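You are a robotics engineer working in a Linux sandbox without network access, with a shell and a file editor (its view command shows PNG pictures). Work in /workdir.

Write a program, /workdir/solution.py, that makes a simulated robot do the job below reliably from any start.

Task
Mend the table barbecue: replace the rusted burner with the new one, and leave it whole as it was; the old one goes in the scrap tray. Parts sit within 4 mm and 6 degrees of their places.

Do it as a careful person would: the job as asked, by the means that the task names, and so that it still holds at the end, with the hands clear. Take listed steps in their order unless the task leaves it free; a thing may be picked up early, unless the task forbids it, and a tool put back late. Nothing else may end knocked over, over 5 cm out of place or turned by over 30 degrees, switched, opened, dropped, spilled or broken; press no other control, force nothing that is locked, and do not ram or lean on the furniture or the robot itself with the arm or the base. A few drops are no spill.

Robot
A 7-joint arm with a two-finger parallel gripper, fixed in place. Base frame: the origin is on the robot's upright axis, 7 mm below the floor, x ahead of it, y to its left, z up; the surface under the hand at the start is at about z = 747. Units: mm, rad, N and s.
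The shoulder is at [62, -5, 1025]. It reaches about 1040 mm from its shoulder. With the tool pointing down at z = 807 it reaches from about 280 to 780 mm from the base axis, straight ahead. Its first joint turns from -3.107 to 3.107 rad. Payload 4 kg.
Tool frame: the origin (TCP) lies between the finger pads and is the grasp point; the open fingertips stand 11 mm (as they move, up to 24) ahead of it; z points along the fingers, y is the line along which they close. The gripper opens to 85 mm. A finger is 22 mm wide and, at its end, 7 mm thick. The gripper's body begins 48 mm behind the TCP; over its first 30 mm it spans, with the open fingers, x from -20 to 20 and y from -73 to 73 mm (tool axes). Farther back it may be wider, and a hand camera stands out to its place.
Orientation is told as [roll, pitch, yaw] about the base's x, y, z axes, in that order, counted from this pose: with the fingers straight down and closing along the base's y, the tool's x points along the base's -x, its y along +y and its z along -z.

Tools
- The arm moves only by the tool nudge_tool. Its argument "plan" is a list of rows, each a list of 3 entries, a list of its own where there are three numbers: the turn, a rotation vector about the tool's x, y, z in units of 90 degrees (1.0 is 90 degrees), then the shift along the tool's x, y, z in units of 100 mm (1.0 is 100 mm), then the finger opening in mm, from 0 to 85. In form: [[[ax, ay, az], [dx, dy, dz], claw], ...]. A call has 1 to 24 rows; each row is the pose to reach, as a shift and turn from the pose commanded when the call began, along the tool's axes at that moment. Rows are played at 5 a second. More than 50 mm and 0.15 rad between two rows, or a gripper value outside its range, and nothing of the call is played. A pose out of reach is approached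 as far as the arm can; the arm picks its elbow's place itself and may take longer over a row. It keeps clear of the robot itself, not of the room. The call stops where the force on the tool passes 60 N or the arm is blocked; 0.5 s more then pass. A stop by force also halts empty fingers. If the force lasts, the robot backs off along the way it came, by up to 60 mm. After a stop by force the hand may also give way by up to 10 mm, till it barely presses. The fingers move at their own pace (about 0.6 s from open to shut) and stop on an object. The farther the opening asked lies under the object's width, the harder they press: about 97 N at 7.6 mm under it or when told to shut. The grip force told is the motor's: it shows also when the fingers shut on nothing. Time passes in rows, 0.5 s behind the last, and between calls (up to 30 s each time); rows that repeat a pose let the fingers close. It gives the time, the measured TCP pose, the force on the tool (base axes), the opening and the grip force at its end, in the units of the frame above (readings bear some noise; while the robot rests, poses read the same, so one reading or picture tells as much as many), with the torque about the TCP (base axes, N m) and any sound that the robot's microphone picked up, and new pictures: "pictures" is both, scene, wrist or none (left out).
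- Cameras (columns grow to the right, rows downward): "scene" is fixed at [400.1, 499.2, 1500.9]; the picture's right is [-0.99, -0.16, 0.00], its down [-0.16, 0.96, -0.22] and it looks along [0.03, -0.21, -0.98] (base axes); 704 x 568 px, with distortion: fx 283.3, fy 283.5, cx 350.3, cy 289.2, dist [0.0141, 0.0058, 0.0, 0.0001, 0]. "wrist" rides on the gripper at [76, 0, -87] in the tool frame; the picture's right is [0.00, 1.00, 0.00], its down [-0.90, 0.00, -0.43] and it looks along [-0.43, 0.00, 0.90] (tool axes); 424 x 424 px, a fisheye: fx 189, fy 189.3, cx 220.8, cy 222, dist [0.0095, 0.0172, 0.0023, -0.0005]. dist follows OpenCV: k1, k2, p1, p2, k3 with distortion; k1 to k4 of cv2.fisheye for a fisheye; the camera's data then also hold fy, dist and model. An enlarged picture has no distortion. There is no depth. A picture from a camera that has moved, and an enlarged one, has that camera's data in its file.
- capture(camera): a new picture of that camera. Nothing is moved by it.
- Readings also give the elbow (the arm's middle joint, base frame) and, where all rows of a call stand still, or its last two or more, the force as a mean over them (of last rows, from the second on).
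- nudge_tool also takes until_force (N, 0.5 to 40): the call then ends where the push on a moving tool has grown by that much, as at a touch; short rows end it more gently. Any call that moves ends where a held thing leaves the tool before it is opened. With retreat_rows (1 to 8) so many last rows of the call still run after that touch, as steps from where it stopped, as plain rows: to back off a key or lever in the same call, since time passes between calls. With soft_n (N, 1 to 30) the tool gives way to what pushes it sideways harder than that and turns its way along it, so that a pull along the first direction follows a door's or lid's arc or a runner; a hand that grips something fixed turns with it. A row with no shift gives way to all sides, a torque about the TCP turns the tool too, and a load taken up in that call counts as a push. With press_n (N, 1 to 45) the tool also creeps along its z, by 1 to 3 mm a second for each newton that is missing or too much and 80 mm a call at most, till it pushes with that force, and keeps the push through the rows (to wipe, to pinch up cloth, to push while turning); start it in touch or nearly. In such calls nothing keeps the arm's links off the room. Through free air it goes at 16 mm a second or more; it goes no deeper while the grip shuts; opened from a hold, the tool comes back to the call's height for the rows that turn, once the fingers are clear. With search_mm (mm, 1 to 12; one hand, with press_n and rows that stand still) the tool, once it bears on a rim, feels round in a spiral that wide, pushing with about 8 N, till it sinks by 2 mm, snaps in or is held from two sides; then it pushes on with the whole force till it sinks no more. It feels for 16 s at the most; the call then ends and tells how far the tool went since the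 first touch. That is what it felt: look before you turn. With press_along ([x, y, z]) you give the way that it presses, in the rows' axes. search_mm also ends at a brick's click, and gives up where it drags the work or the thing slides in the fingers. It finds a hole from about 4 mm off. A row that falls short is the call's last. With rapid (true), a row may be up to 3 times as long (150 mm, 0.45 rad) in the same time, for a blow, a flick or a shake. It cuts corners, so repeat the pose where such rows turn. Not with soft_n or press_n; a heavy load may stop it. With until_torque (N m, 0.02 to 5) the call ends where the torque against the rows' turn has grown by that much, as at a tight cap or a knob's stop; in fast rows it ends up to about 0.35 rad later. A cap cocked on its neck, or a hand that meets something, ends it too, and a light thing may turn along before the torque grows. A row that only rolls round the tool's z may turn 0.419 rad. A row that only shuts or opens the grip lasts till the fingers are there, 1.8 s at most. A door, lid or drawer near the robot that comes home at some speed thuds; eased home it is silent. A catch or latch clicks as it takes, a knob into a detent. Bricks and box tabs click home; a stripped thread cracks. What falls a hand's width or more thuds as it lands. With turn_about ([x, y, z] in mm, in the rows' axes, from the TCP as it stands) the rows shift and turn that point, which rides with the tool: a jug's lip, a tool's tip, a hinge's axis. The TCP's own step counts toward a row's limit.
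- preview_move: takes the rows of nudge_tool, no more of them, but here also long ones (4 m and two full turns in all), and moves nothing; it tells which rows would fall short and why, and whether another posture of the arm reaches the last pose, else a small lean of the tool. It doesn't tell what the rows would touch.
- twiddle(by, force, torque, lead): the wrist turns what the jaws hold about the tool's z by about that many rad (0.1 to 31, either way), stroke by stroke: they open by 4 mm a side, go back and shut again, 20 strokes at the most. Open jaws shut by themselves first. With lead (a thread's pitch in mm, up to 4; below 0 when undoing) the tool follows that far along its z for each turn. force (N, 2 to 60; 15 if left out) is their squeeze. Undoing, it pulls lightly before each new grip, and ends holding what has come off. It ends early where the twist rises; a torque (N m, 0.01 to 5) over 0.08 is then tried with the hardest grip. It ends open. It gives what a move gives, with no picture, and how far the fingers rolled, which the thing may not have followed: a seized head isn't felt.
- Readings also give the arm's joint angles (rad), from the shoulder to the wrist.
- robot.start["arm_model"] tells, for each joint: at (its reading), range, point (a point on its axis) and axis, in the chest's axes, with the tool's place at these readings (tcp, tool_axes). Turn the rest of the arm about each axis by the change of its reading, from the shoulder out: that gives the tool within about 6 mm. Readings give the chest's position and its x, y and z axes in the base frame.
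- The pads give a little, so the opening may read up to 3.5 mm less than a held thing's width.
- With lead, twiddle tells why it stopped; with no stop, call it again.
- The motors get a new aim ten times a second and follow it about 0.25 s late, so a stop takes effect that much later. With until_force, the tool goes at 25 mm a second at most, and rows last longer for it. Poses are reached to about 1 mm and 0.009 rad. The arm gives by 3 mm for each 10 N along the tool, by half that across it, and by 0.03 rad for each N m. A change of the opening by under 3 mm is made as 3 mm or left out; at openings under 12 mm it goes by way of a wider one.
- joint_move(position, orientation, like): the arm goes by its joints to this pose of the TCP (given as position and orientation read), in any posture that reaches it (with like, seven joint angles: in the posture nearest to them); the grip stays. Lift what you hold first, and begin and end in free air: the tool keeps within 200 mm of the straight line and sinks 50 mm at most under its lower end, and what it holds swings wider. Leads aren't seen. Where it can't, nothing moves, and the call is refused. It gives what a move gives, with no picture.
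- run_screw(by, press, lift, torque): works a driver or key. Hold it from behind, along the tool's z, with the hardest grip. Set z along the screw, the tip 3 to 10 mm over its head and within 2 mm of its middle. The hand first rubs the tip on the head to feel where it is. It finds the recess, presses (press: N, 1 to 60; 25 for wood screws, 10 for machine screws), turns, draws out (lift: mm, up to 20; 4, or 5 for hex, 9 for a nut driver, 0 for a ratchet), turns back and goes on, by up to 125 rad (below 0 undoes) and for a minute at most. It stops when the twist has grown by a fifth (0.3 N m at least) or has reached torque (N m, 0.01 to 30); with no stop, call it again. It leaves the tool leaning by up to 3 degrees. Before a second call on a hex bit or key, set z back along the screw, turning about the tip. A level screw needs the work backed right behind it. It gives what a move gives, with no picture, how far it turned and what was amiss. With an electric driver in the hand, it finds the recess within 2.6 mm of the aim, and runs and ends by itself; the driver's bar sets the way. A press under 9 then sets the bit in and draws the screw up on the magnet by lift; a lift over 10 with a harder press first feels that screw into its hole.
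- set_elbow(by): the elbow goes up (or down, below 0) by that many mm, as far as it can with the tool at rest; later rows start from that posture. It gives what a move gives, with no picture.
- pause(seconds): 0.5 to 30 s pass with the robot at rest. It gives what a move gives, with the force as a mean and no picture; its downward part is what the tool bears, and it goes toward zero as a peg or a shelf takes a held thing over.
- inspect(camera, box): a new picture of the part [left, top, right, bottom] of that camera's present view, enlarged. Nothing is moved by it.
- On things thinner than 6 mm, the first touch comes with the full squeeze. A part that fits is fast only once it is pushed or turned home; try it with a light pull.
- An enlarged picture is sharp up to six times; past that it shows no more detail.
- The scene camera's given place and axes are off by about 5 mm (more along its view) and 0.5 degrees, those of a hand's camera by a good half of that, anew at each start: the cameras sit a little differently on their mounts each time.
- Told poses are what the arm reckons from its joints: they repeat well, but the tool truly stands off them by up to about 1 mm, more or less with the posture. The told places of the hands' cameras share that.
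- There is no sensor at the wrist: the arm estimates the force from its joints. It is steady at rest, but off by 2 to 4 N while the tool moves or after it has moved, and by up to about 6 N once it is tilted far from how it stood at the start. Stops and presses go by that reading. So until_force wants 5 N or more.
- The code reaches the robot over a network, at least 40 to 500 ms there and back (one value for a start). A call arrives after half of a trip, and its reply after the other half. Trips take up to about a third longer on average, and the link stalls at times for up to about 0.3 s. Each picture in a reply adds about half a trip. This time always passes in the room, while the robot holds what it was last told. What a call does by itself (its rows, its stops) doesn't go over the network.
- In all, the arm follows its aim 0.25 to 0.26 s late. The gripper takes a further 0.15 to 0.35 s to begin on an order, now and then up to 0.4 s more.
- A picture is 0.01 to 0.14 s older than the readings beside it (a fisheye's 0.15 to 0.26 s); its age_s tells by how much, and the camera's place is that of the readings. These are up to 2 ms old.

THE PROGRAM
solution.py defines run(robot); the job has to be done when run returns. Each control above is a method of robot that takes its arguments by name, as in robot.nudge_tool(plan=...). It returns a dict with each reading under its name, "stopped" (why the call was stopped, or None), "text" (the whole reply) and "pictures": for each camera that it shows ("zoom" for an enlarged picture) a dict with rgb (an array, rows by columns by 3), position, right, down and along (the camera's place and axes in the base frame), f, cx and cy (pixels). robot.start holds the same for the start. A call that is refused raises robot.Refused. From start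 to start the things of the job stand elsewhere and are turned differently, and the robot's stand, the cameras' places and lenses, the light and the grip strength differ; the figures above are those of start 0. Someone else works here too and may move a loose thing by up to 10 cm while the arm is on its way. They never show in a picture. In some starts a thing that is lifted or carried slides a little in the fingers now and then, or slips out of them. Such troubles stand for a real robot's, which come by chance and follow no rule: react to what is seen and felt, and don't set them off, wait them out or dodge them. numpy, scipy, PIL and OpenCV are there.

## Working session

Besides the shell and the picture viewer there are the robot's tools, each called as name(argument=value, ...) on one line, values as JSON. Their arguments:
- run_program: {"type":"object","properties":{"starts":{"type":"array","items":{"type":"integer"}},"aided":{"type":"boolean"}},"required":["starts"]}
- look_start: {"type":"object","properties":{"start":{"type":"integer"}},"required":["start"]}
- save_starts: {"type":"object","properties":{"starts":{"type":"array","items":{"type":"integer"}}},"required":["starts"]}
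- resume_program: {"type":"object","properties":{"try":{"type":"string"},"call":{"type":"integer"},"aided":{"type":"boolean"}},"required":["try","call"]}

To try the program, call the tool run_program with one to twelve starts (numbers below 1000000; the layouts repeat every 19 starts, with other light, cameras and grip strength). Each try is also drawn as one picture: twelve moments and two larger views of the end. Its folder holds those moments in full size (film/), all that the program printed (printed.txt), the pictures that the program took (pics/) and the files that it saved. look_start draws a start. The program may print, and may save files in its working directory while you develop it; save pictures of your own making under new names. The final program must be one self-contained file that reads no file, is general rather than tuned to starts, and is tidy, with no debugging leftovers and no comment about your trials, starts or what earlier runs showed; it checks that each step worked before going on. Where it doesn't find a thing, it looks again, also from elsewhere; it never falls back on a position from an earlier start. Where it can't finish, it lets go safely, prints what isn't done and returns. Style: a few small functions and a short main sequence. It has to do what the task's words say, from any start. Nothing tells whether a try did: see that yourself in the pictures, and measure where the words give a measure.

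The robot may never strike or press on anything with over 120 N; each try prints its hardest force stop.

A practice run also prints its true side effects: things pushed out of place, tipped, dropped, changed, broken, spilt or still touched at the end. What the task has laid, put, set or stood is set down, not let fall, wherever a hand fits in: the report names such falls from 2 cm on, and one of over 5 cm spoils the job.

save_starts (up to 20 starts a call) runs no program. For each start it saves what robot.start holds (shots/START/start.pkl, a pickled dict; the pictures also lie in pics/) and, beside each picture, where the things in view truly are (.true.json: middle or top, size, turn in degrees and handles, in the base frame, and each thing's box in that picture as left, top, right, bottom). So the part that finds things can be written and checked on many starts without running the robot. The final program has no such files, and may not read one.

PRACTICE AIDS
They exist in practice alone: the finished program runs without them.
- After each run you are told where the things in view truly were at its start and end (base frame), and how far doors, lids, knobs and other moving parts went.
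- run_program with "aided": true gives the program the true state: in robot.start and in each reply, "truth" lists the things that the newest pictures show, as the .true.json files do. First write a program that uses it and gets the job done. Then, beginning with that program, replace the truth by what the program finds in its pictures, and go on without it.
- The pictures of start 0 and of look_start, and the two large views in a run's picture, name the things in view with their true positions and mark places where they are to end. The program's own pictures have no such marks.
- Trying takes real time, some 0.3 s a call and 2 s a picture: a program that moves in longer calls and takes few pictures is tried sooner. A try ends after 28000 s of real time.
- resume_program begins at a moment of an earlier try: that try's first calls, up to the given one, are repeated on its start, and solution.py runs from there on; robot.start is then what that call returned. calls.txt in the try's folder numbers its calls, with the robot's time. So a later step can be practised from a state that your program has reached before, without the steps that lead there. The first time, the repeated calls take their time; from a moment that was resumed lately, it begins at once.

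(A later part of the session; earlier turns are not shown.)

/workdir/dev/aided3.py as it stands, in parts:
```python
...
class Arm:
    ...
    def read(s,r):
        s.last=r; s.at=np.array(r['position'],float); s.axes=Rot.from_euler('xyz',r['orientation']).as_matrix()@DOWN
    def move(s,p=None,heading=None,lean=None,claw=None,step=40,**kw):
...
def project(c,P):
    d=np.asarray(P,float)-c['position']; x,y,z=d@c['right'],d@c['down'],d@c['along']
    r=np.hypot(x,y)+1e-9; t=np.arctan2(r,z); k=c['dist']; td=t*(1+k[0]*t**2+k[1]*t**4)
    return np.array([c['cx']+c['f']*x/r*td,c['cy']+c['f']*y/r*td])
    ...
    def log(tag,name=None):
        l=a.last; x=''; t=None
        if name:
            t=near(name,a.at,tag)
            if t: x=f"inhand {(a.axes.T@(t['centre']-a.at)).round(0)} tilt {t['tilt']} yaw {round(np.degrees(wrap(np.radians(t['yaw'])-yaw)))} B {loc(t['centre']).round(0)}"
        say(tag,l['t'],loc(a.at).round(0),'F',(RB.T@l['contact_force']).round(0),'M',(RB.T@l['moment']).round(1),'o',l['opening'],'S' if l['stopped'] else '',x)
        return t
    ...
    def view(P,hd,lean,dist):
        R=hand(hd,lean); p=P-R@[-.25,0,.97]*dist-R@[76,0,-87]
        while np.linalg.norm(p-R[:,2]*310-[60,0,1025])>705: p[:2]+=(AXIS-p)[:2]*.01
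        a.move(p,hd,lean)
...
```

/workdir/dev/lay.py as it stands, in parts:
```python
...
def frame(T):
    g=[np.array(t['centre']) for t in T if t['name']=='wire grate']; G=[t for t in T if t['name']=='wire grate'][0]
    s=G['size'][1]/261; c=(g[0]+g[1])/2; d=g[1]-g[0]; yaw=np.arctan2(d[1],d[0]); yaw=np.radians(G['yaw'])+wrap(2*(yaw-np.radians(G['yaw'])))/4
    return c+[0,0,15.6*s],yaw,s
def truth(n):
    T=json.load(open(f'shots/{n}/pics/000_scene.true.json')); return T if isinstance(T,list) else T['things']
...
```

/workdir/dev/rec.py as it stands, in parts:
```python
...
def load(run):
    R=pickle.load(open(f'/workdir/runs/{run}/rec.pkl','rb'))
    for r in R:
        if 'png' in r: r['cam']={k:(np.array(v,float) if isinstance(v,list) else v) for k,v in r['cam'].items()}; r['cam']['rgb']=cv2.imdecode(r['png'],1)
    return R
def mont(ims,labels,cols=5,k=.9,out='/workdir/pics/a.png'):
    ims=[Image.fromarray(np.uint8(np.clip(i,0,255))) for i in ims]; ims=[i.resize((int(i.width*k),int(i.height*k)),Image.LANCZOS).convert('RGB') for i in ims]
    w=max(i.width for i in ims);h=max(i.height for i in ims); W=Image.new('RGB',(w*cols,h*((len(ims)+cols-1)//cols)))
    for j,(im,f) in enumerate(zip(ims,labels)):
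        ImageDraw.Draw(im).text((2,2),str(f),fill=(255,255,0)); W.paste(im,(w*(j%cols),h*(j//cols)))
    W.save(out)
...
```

View /workdir/pics/a.png

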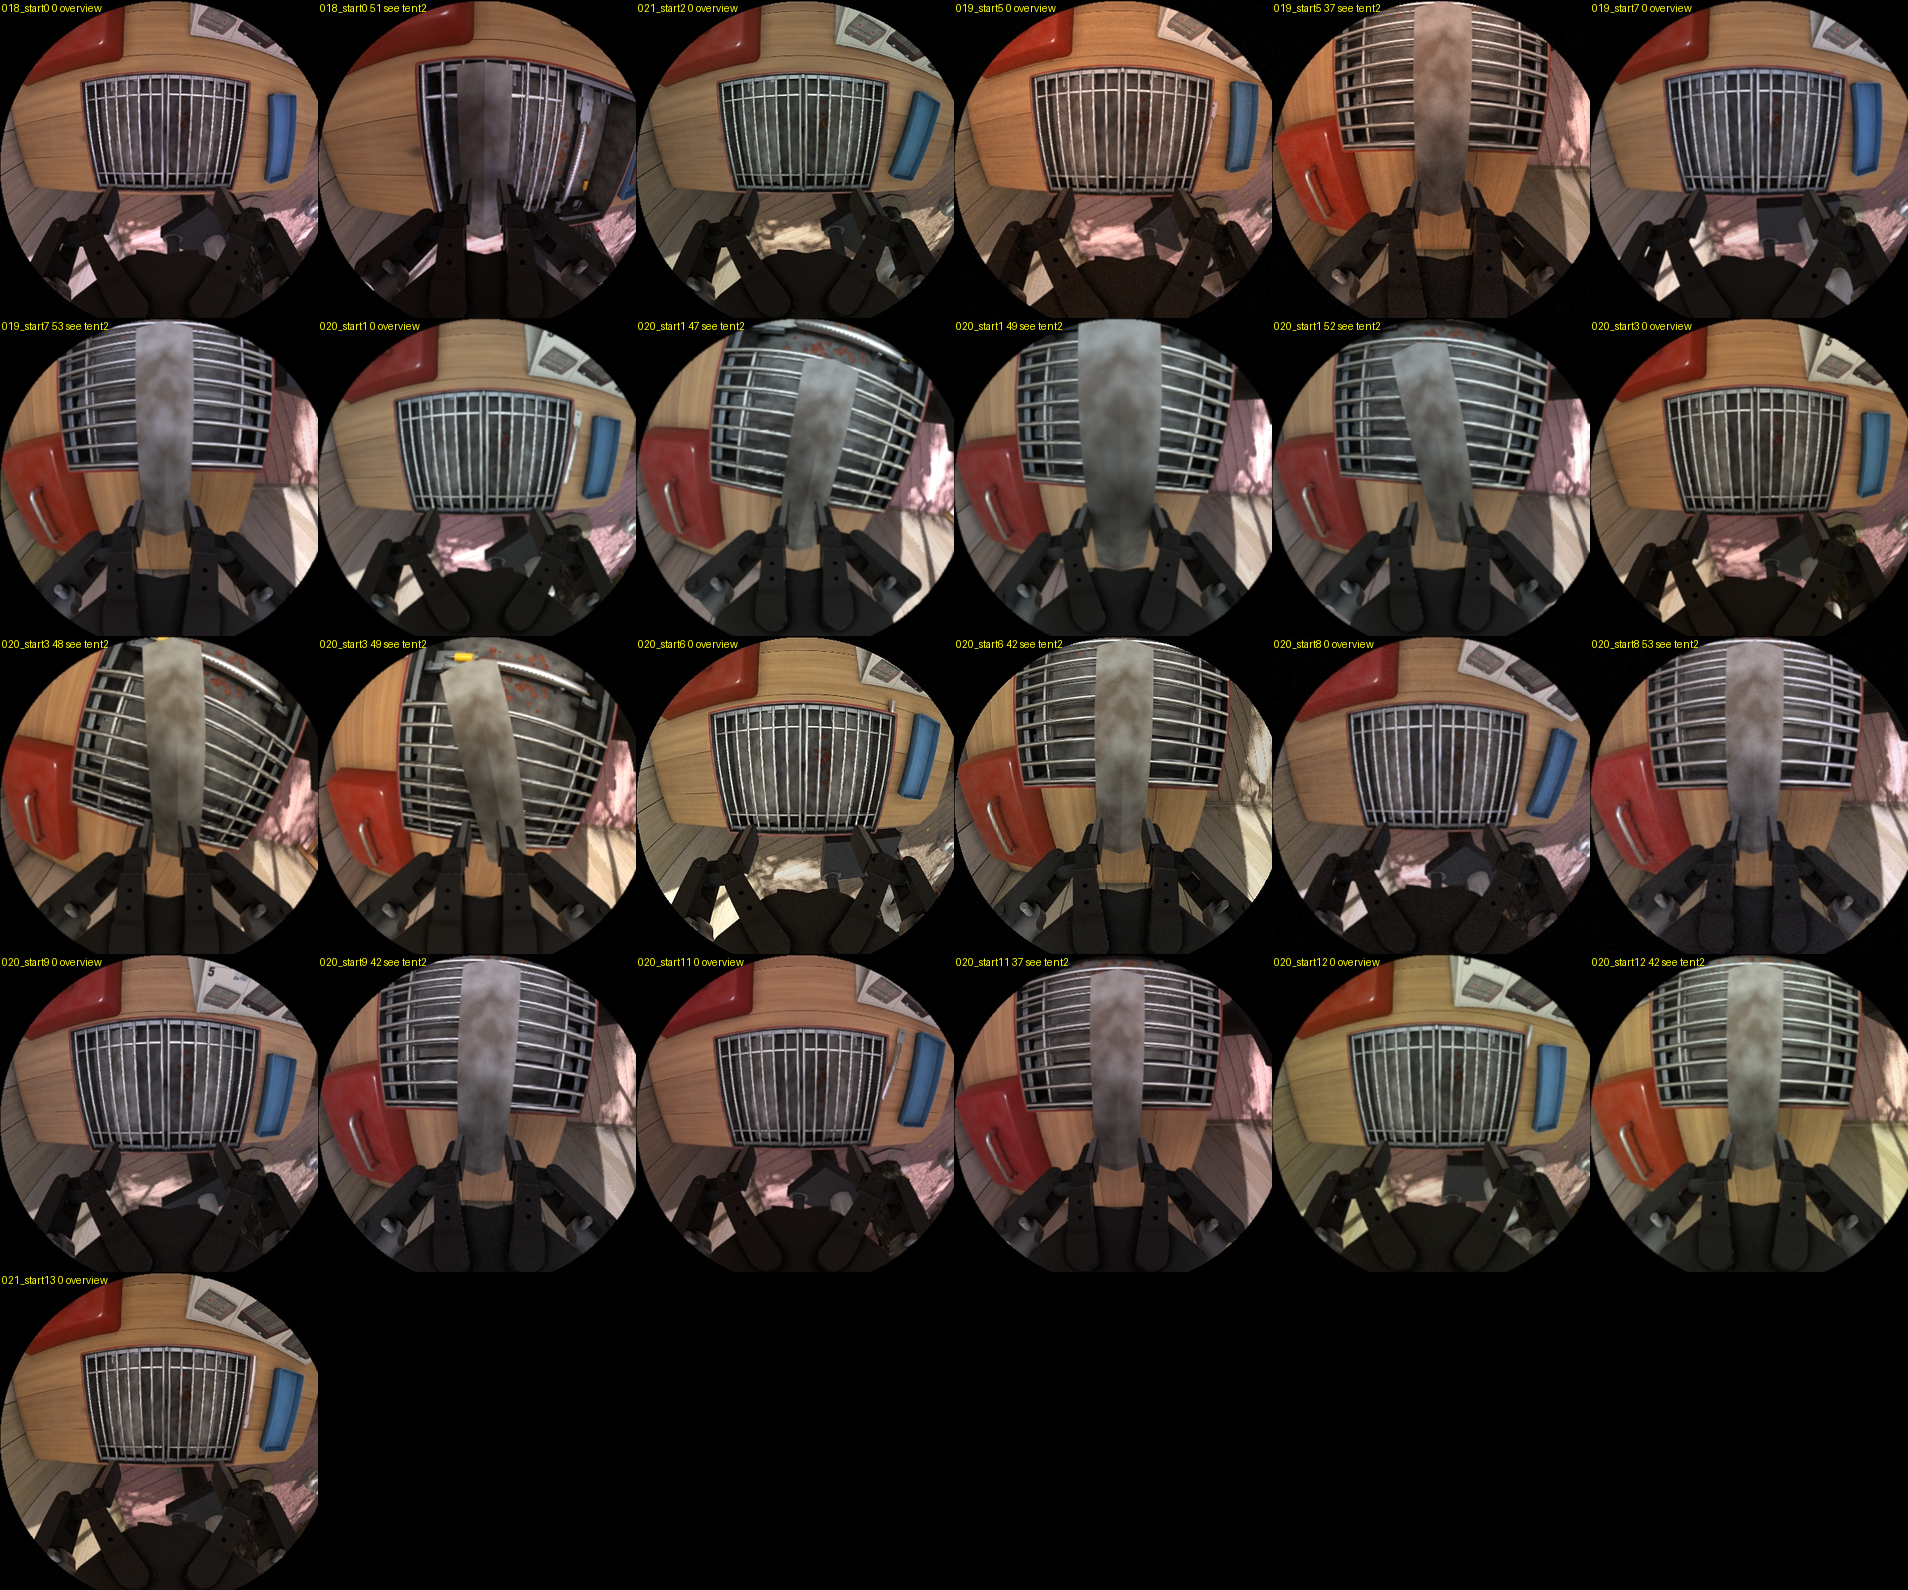

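```bash
cd /workdir; cat > dev/t.py <<'E'
import sys; sys.path.insert(0,'dev')
from rec import *; from vis import project
from scipy.spatial.transform import Rotation as Rot
np.set_printoptions(linewidth=200,suppress=True,precision=2)
RUNS='018_start0 018_start2 019_start5 019_start7 020_start1 020_start3 020_start4 020_start6 020_start8 020_start9 020_start11 020_start12'.split()
def samp(c,P):
    uv=project(c,P).astype(np.float32); return cv2.remap(c['rgb'],uv[None,:,0],uv[None,:,1],1)[0].astype(float)
for run in RUNS:
    R=load(run); r0=R[0]; RB=Rot.from_rotvec([0,0,r0['yaw']]).as_matrix(); s=r0['s']; B=lambda P:r0['TB']+np.array(P,float)@RB.T*s
    g=lambda tag:[r for r in R if r['tag']==tag][0]
    rn=np.random.default_rng(0); box=lambda c,h:np.array(c)+rn.uniform(-1,1,(200,3))*h
    w=samp(r0['cam'],B(box([0,0,-12],[150,100,0]))).mean(0)
    def f(x): x=np.median(x,0)/w*w.mean(); return '%3d %5.2f %5.2f'%(x.mean(),np.log((x[0]+6)/(x[1]+6)),np.log((x[1]+6)/(x[2]+6)))
    def part(tag,name,c,h,k=0):
        r=g(tag); t=[t for t in r['truth'] if t['name']==name]; t=min(t,key=lambda t:np.linalg.norm(t['centre']-r['at'])); return f(samp(r['cam'],t['centre']+box(c,h)@Rot.from_rotvec([0,0,np.radians(t['yaw'])]).as_matrix().T))
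    print(run[9:].rjust(2),w.round(),'|floor',f(samp(g('see old')['cam'],B(box([130,50,-95],[15,30,0])))),'|wood',f(samp(r0['cam'],B(box([-300,0,-128],[40,80,0])))),'|tent',part('see tent','flame tent',[0,30,0],[15,60,0]),'|rust',part('see old','rusted burner',[0,30,5],[4,40,0]),'|tray',part('tray','scrap tray',[0,0,-12],[35,100,0]),'|pin',part('see pin','burner pin',[0,0,20],[2,2,0]),'|tube',part('see new','burner',[0,0,4],[7,60,0]),'|tab',part('see new','burner',[0,95,2],[9,15,0]))
E
python3 dev/t.py
```

```text
 0 [92. 82. 87.] |floor  40  0.05 -0.04 |wood 108  0.23  0.33 |tent  72  0.02 -0.00 |rust  39  0.53  0.28 |tray  65 -0.33 -0.37 |pin  42  0.26  0.96 |tube 104  0.04 -0.02 |tab 230 -0.02 -0.03
 2 [79. 81. 76.] |floor  44  0.06  0.05 |wood  99  0.24  0.21 |tent  77  0.03  0.06 |rust  48  0.51  0.28 |tray  67 -0.35 -0.21 |pin  55  0.31  1.11 |tube 116  0.06 -0.01 |tab 214 -0.03 -0.03
 5 [102.  84.  76.] |floor  54  0.05  0.02 |wood 112  0.23  0.31 |tent  93  0.04  0.06 |rust  51  0.53  0.34 |tray  77 -0.34 -0.30 |pin  45  0.23  1.24 |tube 152 -0.04 -0.05 |tab 249 -0.17 -0.06
 7 [84. 82. 87.] |floor  47  0.09  0.02 |wood 106  0.26  0.34 |tent 101  0.05  0.04 |rust  45  0.54  0.33 |tray  72 -0.13 -0.24 |pin  63  0.29  1.48 |tube 132  0.01 -0.02 |tab 203 -0.02 -0.04
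 1 [92. 97. 97.] |floor  56  0.03  0.03 |wood 115  0.22  0.23 |tent 102  0.03  0.03 |rust  57  0.51  0.22 |tray  73 -0.30 -0.20 |pin  93  0.21  0.61 |tube 166  0.02 -0.00 |tab 255  0.05 -0.00
 3 [85. 81. 74.] |floor  53  0.02  0.01 |wood 103  0.28  0.31 |tent  96  0.04  0.05 |rust  54  0.57  0.34 |tray  81 -0.41 -0.26 |pin 105  0.22  0.71 |tube 149 -0.03 -0.06 |tab 213 -0.03 -0.03
 4 [91. 88. 76.] |floor  45  0.04  0.05 |wood 107  0.27  0.26 |tent  90  0.03  0.05 |rust  44  0.55  0.28 |tray  68 -0.36 -0.22 |pin  96  0.23  0.74 |tube 128  0.01  0.01 |tab 167 -0.03 -0.01
 6 [95. 93. 88.] |floor  63  0.06  0.01 |wood 118  0.19  0.30 |tent 105  0.04  0.07 |rust  57  0.52  0.33 |tray  87 -0.16 -0.24 |pin 119  0.23  0.61 |tube 130  0.01 -0.02 |tab 241 -0.03 -0.05
 8 [91. 87. 89.] |floor  53  0.06 -0.01 |wood 103  0.23  0.29 |tent 107  0.04  0.02 |rust  50  0.48  0.18 |tray  84 -0.31 -0.30 |pin 102  0.17  0.58 |tube 138 -0.00 -0.08 |tab 167 -0.01 -0.04
 9 [85. 82. 86.] |floor  49  0.07 -0.01 |wood 104  0.24  0.22 |tent  99  0.04  0.03 |rust  48  0.47  0.20 |tray  49  0.03  0.15 |pin 106  0.22  0.47 |tube 113 -0.00 -0.04 |tab 218 -0.02  0.03
11 [83. 77. 79.] |floor  47  0.02  0.01 |wood 103  0.26  0.25 |tent 104  0.05  0.03 |rust  46  0.48  0.32 |tray  74 -0.34 -0.27 |pin  91  0.25  0.70 |tube 104  0.03  0.03 |tab 148 -0.00 -0.02
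12 [89. 91. 84.] |floor  55  0.04  0.03 |wood 111  0.20  0.33 |tent 110  0.03  0.04 |rust  55  0.44  0.37 |tray  92 -0.26 -0.26 |pin 116  0.18  0.61 |tube 162 -0.00 -0.03 |tab 252  0.01 -0.07
```

```bash
cd /workdir; python3 dev/rec.py 021_start2,021_start6 "see pin,took pin,pulled,pulled z,over pin,left pin,took pin2,above,above z,pinned,left pin2" 6 0.75
```

```text
(no output)
```

View /workdir/pics/a.png

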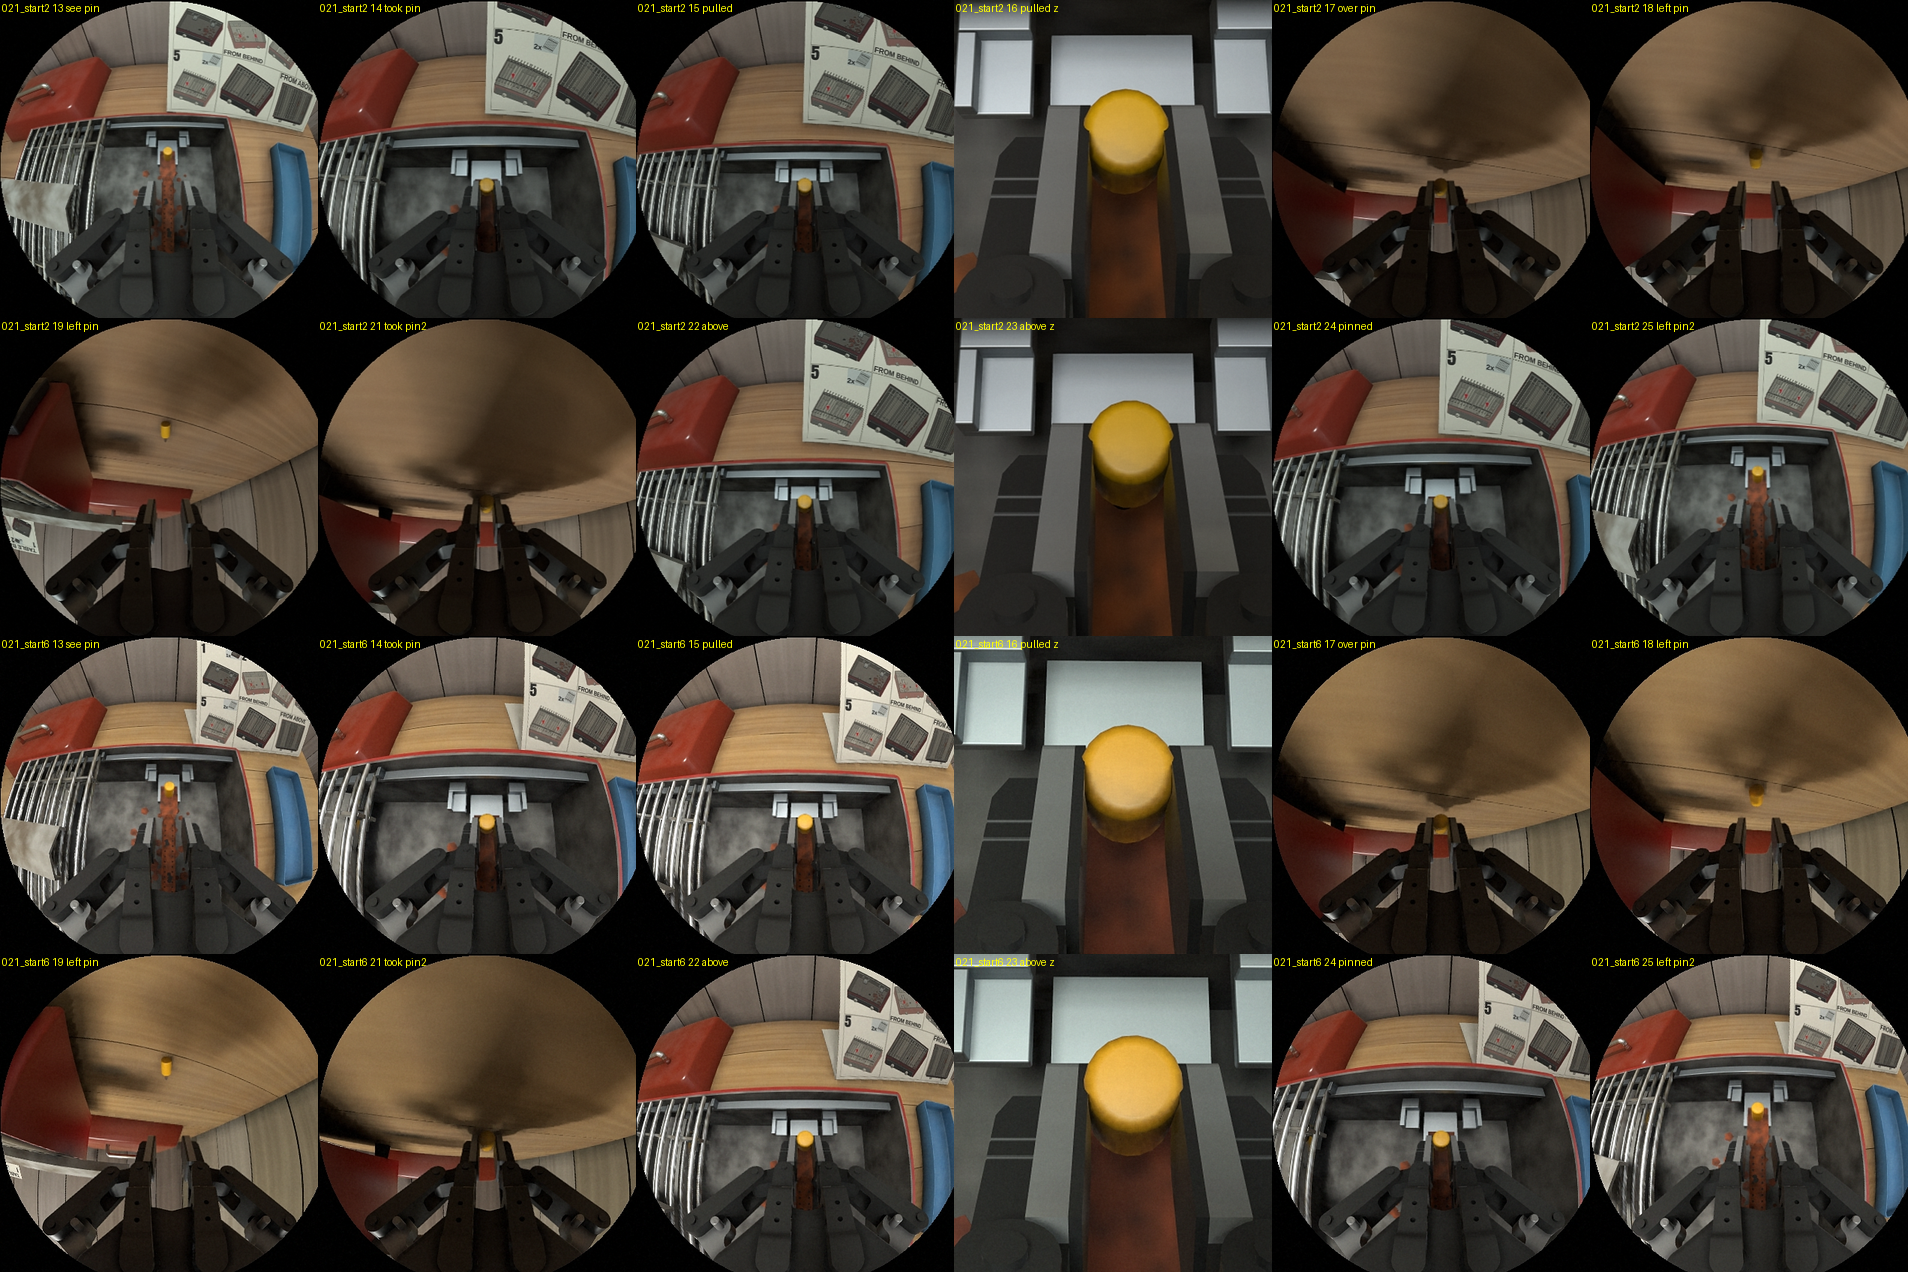

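```bash
mkdir -p /workdir/src; cd /workdir; cat > src/a_base.py <<'E'
"""Replace the rusted burner of the table barbecue, and put the barbecue together again.

Every part is found by fitting its outline to pictures of the hand's camera. A pose is a 4 x 4
matrix that includes the part's scale. Model sizes are in mm at scale 1, in the barbecue's frame:
origin in the middle of the rim, x to the right, y to the back, z up. Parts lie along their y.
"""
from collections import namedtuple

import cv2
import numpy as np
from numpy.linalg import inv, norm
from scipy.spatial.transform import Rotation

X, Y, Z = np.eye(3)
RANDOM = np.random.default_rng(0)


# ---------------------------------------------------------------- geometry

def turn(vector):
    return Rotation.from_rotvec(vector).as_matrix()


def wrap(angle):
    return (angle + np.pi) % (2 * np.pi) - np.pi


def ramp(value, zero, one):
    return np.clip((value - zero) / (one - zero), 0, 1)


def pose(place=(0, 0, 0), axes=np.eye(3)):
    matrix = np.eye(4)
    matrix[:3, :3], matrix[:3, 3] = axes, place
    return matrix


def point(frame, x=0., y=0., z=0.):
    return (frame @ [x, y, z, 1])[:3]


def offsets(rows):
    """Poses from rows of shift (3), turn (3) and growth (1)."""
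    poses = np.tile(np.eye(4), (len(rows), 1, 1))
    poses[:, :3, :3] = turn(rows[:, 3:6]) * np.exp(rows[:, 6, None, None])
    poses[:, :3, 3] = rows[:, :3]
    return poses

E
cat > src/b_vision.py <<'E'

# ---------------------------------------------------------------- pictures

class View:
    """One picture with its camera. What the hand covers counts as unseen."""

    def __init__(self, picture, white=None, mount=np.eye(4), opening=None):
        self.picture, self.opening = picture, opening
        axes = np.column_stack([picture[k] for k in ("right", "down", "along")])
        self.frame = pose(picture["position"], axes) @ mount
        self.rgb = np.float32(picture["rgb"])
        if white is not None:
            self.rgb *= np.float32(np.mean(white) / white)
        self.cache = {}

    def pixels(self, x, y, z):
        """Column and row of points given in the camera's axes."""
        lens = self.picture
        k = [np.float32(k) for k in lens.get("dist", (0, 0))]
        off = np.hypot(x, y) + 1e-6
        bend = np.arctan2(off, z)
        if lens.get("model") != "fisheye":
            bend = np.tan(np.minimum(bend, 1.2))
        gain = bend * (1 + bend ** 2 * (k[0] + k[1] * bend ** 2)) / off
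        return (np.float32(lens["cx"] + lens["f"] * gain * x),
                np.float32(lens["cy"] + lens.get("fy", lens["f"]) * gain * y))

    def project(self, points):
        return self.pixels(*((points - point(self.frame)) @ self.frame[:3, :3]).T)

    def mask(self):
        rows, columns = np.indices(self.rgb.shape[:2])
        if self.opening is None:
            return np.ones(rows.shape)
        aside = abs(columns - self.picture["cx"])
        fingers = (rows > 234 + self.opening / 7 + ramp(aside - self.opening * .7, 25, 150) * 90)
        between = (aside < self.opening * .72) & (rows < 300)
        return (np.hypot(rows - 212, columns - 212) < 206) & (between | ~fingers)

    def layers(self, likeness, blur):
        """Per pixel: how well it fits a part's colour, its lightness, its warmth, and whether it is seen."""
        if (likeness, blur) not in self.cache:
            red, green, blue = np.moveaxis(np.log(cv2.GaussianBlur(self.rgb, (0, 0), .6) + 6), 2, 0)
            light = (red + green + blue) / 3
            stack = np.float32(np.dstack([likeness(light, red - green, green - blue), light, red - blue]))
            self.cache[likeness, blur] = np.float32(np.dstack([cv2.GaussianBlur(stack, (0, 0), blur), self.mask()]))
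        return self.cache[likeness, blur]


def grey(light, red, yellow):
    return ramp(abs(red + yellow - .05), .38, .15)


def reddish(light, red, yellow):
    return red * np.exp(light - 4.2) * 2


def rusty(light, red, yellow):
    return ramp(red, .22, .45)


def blue(light, red, yellow):
    return ramp(red + yellow, 0, -.35)


def golden(light, red, yellow):
    return ramp(yellow - red, .1, .4) * ramp(yellow, .2, .45)


def striped(light, red, yellow):
    detail = abs(light - cv2.GaussianBlur(light, (0, 0), 2.5))
    return ramp(cv2.GaussianBlur(detail, (0, 0), 4), .03, .11) * ramp(abs(cv2.GaussianBlur(red + yellow, (0, 0), 2)), .6, .3)


def by_colour(inner, outer):
    return inner[..., 0] - outer[..., 0]


def by_lightness(inner, outer):
    return np.tanh((inner[..., 1] - outer[..., 1]) * 1.5) * inner[..., 0]


def by_change(inner, outer):
    step = inner - outer
    return np.tanh(np.hypot(step[..., 1] * 2, step[..., 2] * 3)) * inner[..., 0]


# ---------------------------------------------------------------- outlines

# probes: rows of place (3), direction (3), radius and weight; lever: mm of outline moved per unit of offset
Shape = namedtuple("Shape", "probes likeness contrast lever coarse")


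def edge(start, end, count, radius=0., weight=1.):
    """Probes along an edge that has the part on its left, or along one side of a rod."""
    start, end = np.array(start, float), np.array(end, float)
    return [[*(start + (end - start) * (i + .5) / count), *((end - start) / norm(end - start)), radius, weight]
            for i in range(count)]


def rod(start, end, count, radius, weight=1.):
    return edge(start, end, count, radius, weight) + edge(end, start, count, radius, weight)


def rectangle(x, y, z, across, along, weight=1.):
    corners = [(x, -y, z), (x, y, z), (-x, y, z), (-x, -y, z)]
    return [p for i in range(4) for p in edge(corners[i], corners[(i + 1) % 4], (along, across)[i % 2], 0, weight)]


def shape(probes, likeness, contrast, half_size, coarse):
    width, length = half_size
    lever = np.array([1, .5, .7, length * .5, width * .5, length, length])
    return Shape(np.float32(probes), likeness, contrast, lever, coarse)


FIREBOX = shape(rectangle(179, 134, 0, 8, 6), striped, by_colour, (180, 180), 30)
RIM = shape(rectangle(179.2, 133.85, 0, 44, 34, -1), reddish, by_colour, (180, 180), 4)


def rate(part, view, poses, reach):
    """How well the outline at each pose fits the picture, probing that far to either side of it."""
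    placed = np.float32(inv(view.frame) @ poses)
    probes = part.probes
    x, y, z = np.moveaxis(placed[:, :3, :3] @ probes[:, :3].T + placed[:, :3, 3:], 1, 0)
    a, b, c = np.moveaxis(placed[:, :3, :3] @ probes[:, 3:6].T, 1, 0)
    out = np.array([y * c - z * b, z * a - x * c, x * b - y * a])
    out *= norm(placed[:, :3, :1], axis=1) / (norm(out, axis=0) + 1e-6)
    radius, weight = probes[:, 6], probes[:, 7]
    layers = view.layers(part.likeness, round(.4 + reach * .2, 1))
    inner, outer = (cv2.remap(layers, *view.pixels(x + out[0] * d, y + out[1] * d, z + out[2] * d), cv2.INTER_LINEAR)
                    for d in (np.where(radius > 0, np.maximum(radius - reach, 0), -reach), radius + reach))
    seen = np.minimum(inner[..., 3], outer[..., 3])
    return (part.contrast(inner, outer) * seen) @ weight / abs(weight).sum()


def polish(score, best, spread, rounds=14, count=160):
    """Climb to the top of the score by sampling ever closer around the best samples."""
    cover = np.diag(spread ** 2)
    for _ in range(rounds):
        samples = RANDOM.multivariate_normal(best, cover, count, check_valid="ignore")
        elite = samples[np.argsort(-score(samples))[:count // 5]]
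        cover = .3 * cover + .7 * (elite - best).T @ (elite - best) / len(elite)
        best = elite.mean(0)
    return best


def locate(part, views, guess, spread, tries=1500, fine=1.5):
    """The best pose within spread (shift, turn, growth) of the guess, and its score."""
    spread = np.r_[spread, np.zeros(7 - len(spread))]

    def score(rows, reach=fine):
        rows = np.clip(rows, -spread, spread)
        return np.concatenate([np.mean([rate(part, view, guess @ offsets(rows[i:i + 2000]), reach) for view in views], 0)
                               for i in range(0, len(rows), 2000)])

    rows = RANDOM.uniform(-1, 1, (tries, 7)) * spread
    rows = rows[np.argsort(-score(rows, part.coarse))[:max(6, int(tries ** .5 / 5))]]
    for reach in np.geomspace(part.coarse, fine, 5).repeat(2):
        steps = RANDOM.standard_t(3, (len(rows), 40, 7)) * (RANDOM.random((len(rows), 40, 7)) < .5)
        steps[:, 0] = 0
        near = np.clip(rows[:, None] + steps * np.minimum(reach * .7 / part.lever, spread), -spread, spread)
        rows = near[np.arange(len(rows)), score(near.reshape(-1, 7), reach).reshape(-1, 40).argmax(1)]
    best = polish(score, rows[score(rows).argmax()], np.minimum(fine / part.lever, spread))
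    best = np.clip(best, -spread, spread)[None]
    return guess @ offsets(best)[0], score(best)[0]


def calibrate(views, box):
    """The barbecue's pose and the error of the camera's mount that fit the rim in all views together."""
    doubt = np.array([3, 3, 3, .006, .006, .006])
    frames = [view.frame for view in views]

    def score(rows, reach):
        boxes = box @ offsets(np.insert(rows[:, :5], [3, 3], 0, 1))
        undo = inv(offsets(np.insert(rows[:, 5:], 6, 0, 1)))
        fit = sum(rate(RIM, view, frame @ undo @ inv(frame) @ boxes, reach) for view, frame in zip(views, frames))
        return fit - .001 * ((rows[:, 5:] / doubt) ** 2).sum(1)

    best = np.zeros(11)
    for reach, size in (4, 1), (1.5, .3):
        best = polish(lambda rows: score(rows, reach), best, np.r_[3, 3, 4, .01, .015, doubt] * size, 25, 200)
    return box @ offsets(np.insert(best[:5], [3, 3], 0)[None])[0], offsets(np.r_[best[5:], 0][None])[0]

E
cat > dev/P.py <<'E'
import sys,time,pickle,json; sys.path.insert(0,'/workdir/dev')
for f in ('a_base','b_vision'): exec(open(f'/workdir/src/{f}.py').read())
from rec import load,mont
np.set_printoptions(linewidth=200,suppress=True,precision=2)
RUNS='018_start0 018_start2 019_start5 019_start7 020_start1 020_start3 020_start4 020_start6 020_start8 020_start9 020_start11 020_start12 021_start13'.split()
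def diff(A,B):
    D=inv(A)@B; s=norm(D[:3,0]); return np.r_[D[:3,3]*norm(A[:3,0]),np.degrees(Rotation.from_matrix(D[:3,:3]/s).as_rotvec()),100*(s-1)]
def draw(part,view,T,col=(0,255,0),im=None,k=1):
    im=cv2.resize(np.uint8(np.clip(view.rgb,0,255)),None,fx=k,fy=k,interpolation=cv2.INTER_CUBIC) if im is None else im
    p=part.probes; P=p[:,:3]@T[:3,:3].T+T[:3,3]; D=p[:,3:6]@T[:3,:3].T; n=np.cross(P-view.frame[:3,3],D); n/=norm(n,axis=1)[:,None]; P=P+n*p[:,6:7]*norm(T[:3,0])
    for u,v,w in zip(*view.project(P),p[:,7]): cv2.circle(im,(int(((u+.5)*k-.5)*16),int(((v+.5)*k-.5)*16)),14,col if w>0 else (255,0,255),-1,cv2.LINE_AA,4)
    return im
E
cat > dev/t.py <<'E'
from P import *
import lay
ims=[];L=[]
for n in range(19):
    s=pickle.load(open(f'/workdir/shots/{n}/start.pkl','rb')); TB,yaw,sc=lay.frame(lay.truth(n)); G=pose(TB,turn(Z*yaw)*sc)
    v=View(s['pictures']['scene']); t=time.time()
    T,q=locate(FIREBOX,[v],pose([400,0,872]),[400,750,0,0,0,np.pi/2,0],40000,12); d=diff(G,T)
    print(n,d,round(q,2),round(time.time()-t,1))
    im=draw(FIREBOX,v,T); im[...,2]=v.layers(striped,1)[...,0]*255; ims.append(im); L.append(n)
mont(ims,L,5,.55)
print({k:v for k,v in s['pictures']['wrist'].items() if k!='rgb'})
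E
python3 dev/t.py
```

```text
0 [243.64 355.     6.71   0.     0.    -0.89   9.21] 0.62 0.3
1 [-0.97 -4.13 -1.6   0.    0.    0.11  0.  ] 0.89 0.3
2 [22.86 14.91 15.42  0.    0.    0.66  6.97] 0.54 0.3
3 [-5.47 -3.09 -2.78  0.    0.    0.9  -1.14] 0.89 0.2
4 [0.14 1.09 3.18 0.   0.   0.15 5.24] 0.87 0.3
5 [ 0.73  8.27 -5.48  0.    0.   -0.1   0.77] 0.95 0.3
6 [  -0.67    4.14   -1.14   -0.     -0.   -179.44   -3.33] 0.75 0.3
7 [  5.57  -2.07  -1.42   0.     0.   179.54   1.16] 0.81 0.3
8 [ 0.96  0.04 -2.54  0.    0.    0.89  0.38] 0.97 0.3
9 [ 14.4    2.39  -6.44   0.     0.   179.89  -5.09] 0.53 0.3
10 [   3.01   11.55   -0.6    -0.     -0.   -179.84    0.  ] 0.74 0.3
11 [0.35 5.97 7.18 0.   0.   0.1  5.24] 0.75 0.3
12 [ 2.32 -4.59  4.7   0.    0.    0.22  1.95] 0.85 0.3
13 [17.61 -3.46 14.48  0.    0.   -0.56  7.41] 0.68 0.3
14 [ -7.92   0.72 -12.74   0.     0.   179.8   -6.79] 0.49 0.3
15 [ 6.6  -2.98  7.28  0.    0.    0.47 -0.76] 0.76 0.3
16 [ 2.43 -3.71  5.7   0.    0.   -0.06  1.95] 0.85 0.2
17 [  4.29  -8.64   8.28   0.     0.   179.56  -0.76] 0.72 0.2
18 [-3.46  1.04 12.94  0.    0.    0.07  3.57] 0.71 0.3
{'position': array([ 305.6,  310.9, 1149.2]), 'right': array([0., 1., 0.]), 'down': array([ 0.9 , -0.  ,  0.43]), 'along': array([ 0.43,  0.  , -0.9 ]), 'f': 189.0, 'cx': 220.8, 'cy': 222.0, 'fy': 189.3, 'dist': array([ 0.01,  0.02,  0.  , -0.  ]), 'model': 'fisheye', 'age_s': 0.193}
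```

View /workdir/pics/a.png

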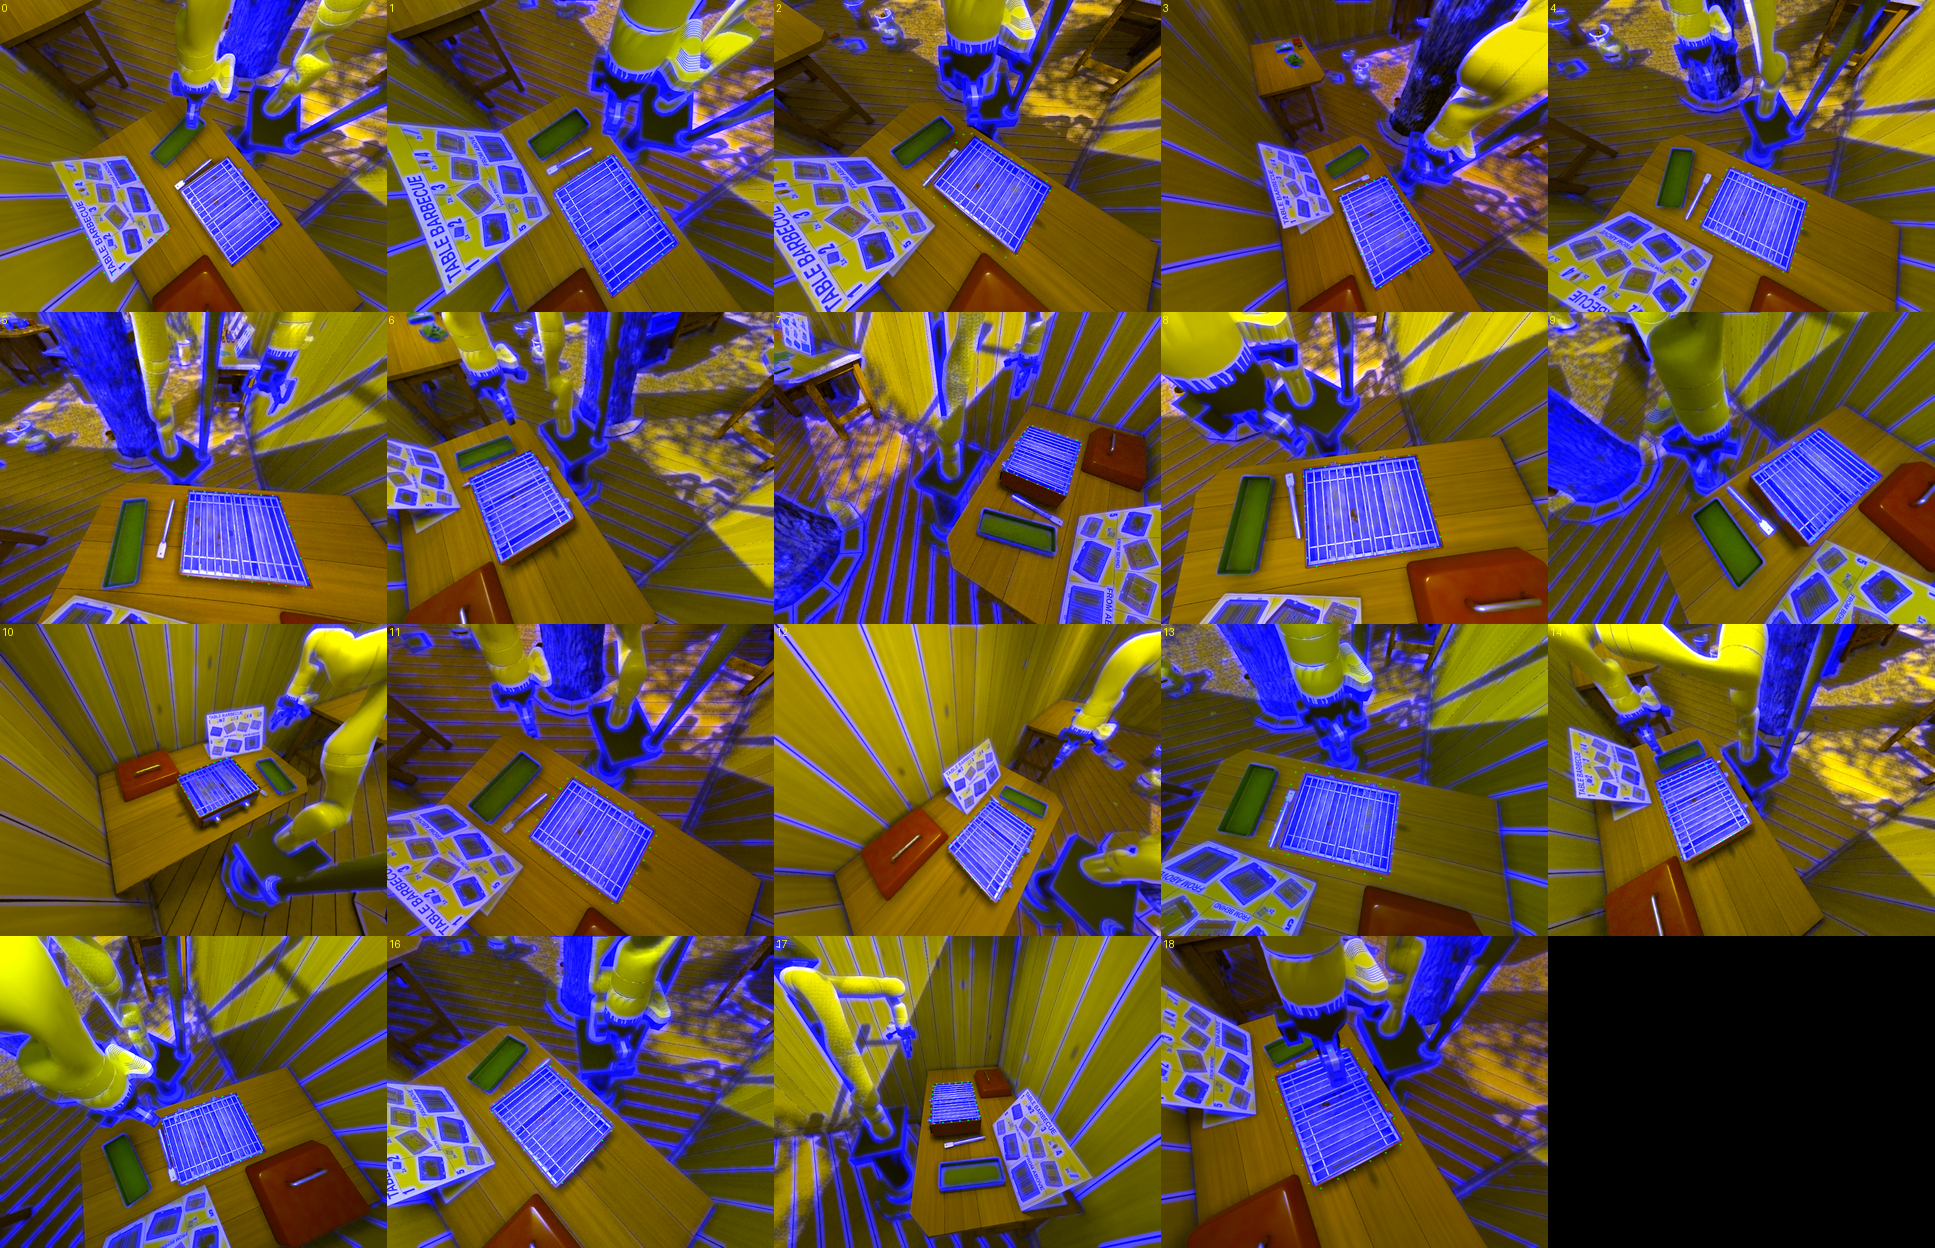

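```bash
cd /workdir; cat > dev/t.py <<'E'
from P import *
import lay,glob
for n in range(19):
    s=pickle.load(open(f'/workdir/shots/{n}/start.pkl','rb')); TB,yaw,sc=lay.frame(lay.truth(n)); G=pose(TB,turn(Z*yaw)*sc)
    v=View(s['pictures']['scene'])
    def det(light,r,y): return cv2.GaussianBlur(abs(light-cv2.GaussianBlur(light,(0,0),3)),(0,0),4)
    def warm(light,r,y): return r+y
    rn=np.random.default_rng(0); out=[]
    for c,h in (([0,0,-10],[160,115,0]),([330,330,0],[150,50,0]),([-330,0,-128],[60,100,0])):
        P=(np.array(c)+rn.uniform(-1,1,(500,3))*h)@G[:3,:3].T+TB; u,w=v.project(P)
        for f in det,warm:
            x=cv2.remap(v.layers(f,1)[...,0],u[None],w[None],1)[0]; x=x[x!=0]; out.append(np.percentile(x,[10,50,90]) if len(x) else None)
    print(n,*out)
E
python3 dev/t.py
```

```text
0 [0.18 0.24 0.33] [0.13 0.19 0.24] [0.07 0.13 0.19] [0.19 0.21 0.25] [0.01 0.02 0.04] [0.69 0.71 0.75]
1 [0.16 0.24 0.37] [-0.03 -0.01  0.04] [0.04 0.1  0.19] [0.04 0.07 0.2 ] [0.01 0.02 0.07] [0.45 0.49 0.54]
2 [0.14 0.21 0.37] [0.09 0.12 0.18] [0.05 0.1  0.18] [0.16 0.17 0.33] [0.01 0.02 0.04] [0.61 0.65 0.69]
3 [0.15 0.22 0.33] [0.09 0.13 0.19] [0.07 0.12 0.19] [0.15 0.17 0.27] [0.01 0.02 0.04] [0.68 0.71 0.75]
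4 [0.16 0.22 0.32] [0.01 0.03 0.08] [0.04 0.1  0.17] [0.09 0.11 0.22] [0.01 0.02 0.04] [0.59 0.63 0.68]
5 [0.14 0.2  0.39] [0.1  0.18 0.24] None None [0.01 0.02 0.05] [0.64 0.67 0.71]
6 [0.18 0.28 0.46] [0.1  0.15 0.22] [0.06 0.12 0.18] [0.18 0.2  0.28] [0.01 0.02 0.04] [0.59 0.62 0.65]
7 [0.22 0.39 0.58] [-0.03 -0.01  0.02] [0.04 0.09 0.18] [0.05 0.07 0.22] [0.06 0.37 0.59] [-0.04  0.11  0.54]
8 [0.13 0.2  0.33] [0.06 0.14 0.21] None None [0.01 0.01 0.04] [0.65 0.69 0.73]
9 [0.15 0.26 0.44] [-0.14 -0.08 -0.05] [0.04 0.07 0.11] [-0.    0.13  0.28] [0.02 0.06 0.4 ] [-0.12  0.44  0.5 ]
10 [0.11 0.23 0.36] [0.16 0.21 0.28] [0.09 0.14 0.18] [0.18 0.2  0.27] [0.01 0.02 0.03] [0.77 0.82 0.88]
11 [0.15 0.21 0.32] [0.05 0.08 0.12] [0.04 0.09 0.18] [0.11 0.13 0.25] [0.01 0.02 0.04] [0.57 0.6  0.65]
12 [0.16 0.23 0.4 ] [0.05 0.08 0.13] [0.1  0.14 0.16] [0.13 0.15 0.23] [0.01 0.01 0.03] [0.64 0.68 0.73]
13 [0.14 0.2  0.31] [-0.1  -0.08 -0.03] [0.02 0.06 0.15] [-0.04 -0.03  0.08] [0.01 0.02 0.04] [0.42 0.45 0.49]
14 [0.18 0.27 0.48] [0.11 0.15 0.23] [0.05 0.11 0.19] [0.16 0.19 0.36] [0.01 0.02 0.03] [0.59 0.62 0.65]
15 [0.18 0.25 0.38] [0.01 0.04 0.09] [0.08 0.13 0.2 ] [0.07 0.08 0.34] [0.01 0.02 0.03] [0.58 0.63 0.66]
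16 [0.14 0.21 0.35] [-0.05 -0.03  0.02] [0.05 0.11 0.17] [-0.01  0.    0.09] [0.01 0.02 0.04] [0.41 0.44 0.48]
17 [0.22 0.33 0.43] [0.06 0.1  0.14] [0.08 0.13 0.2 ] [0.15 0.17 0.28] [0.18 0.37 0.43] [0.06 0.09 0.6 ]
18 [0.15 0.23 0.46] [0.04 0.07 0.23] [0.04 0.08 0.17] [0.08 0.09 0.21] [0.01 0.01 0.05] [0.65 0.71 0.76]
```

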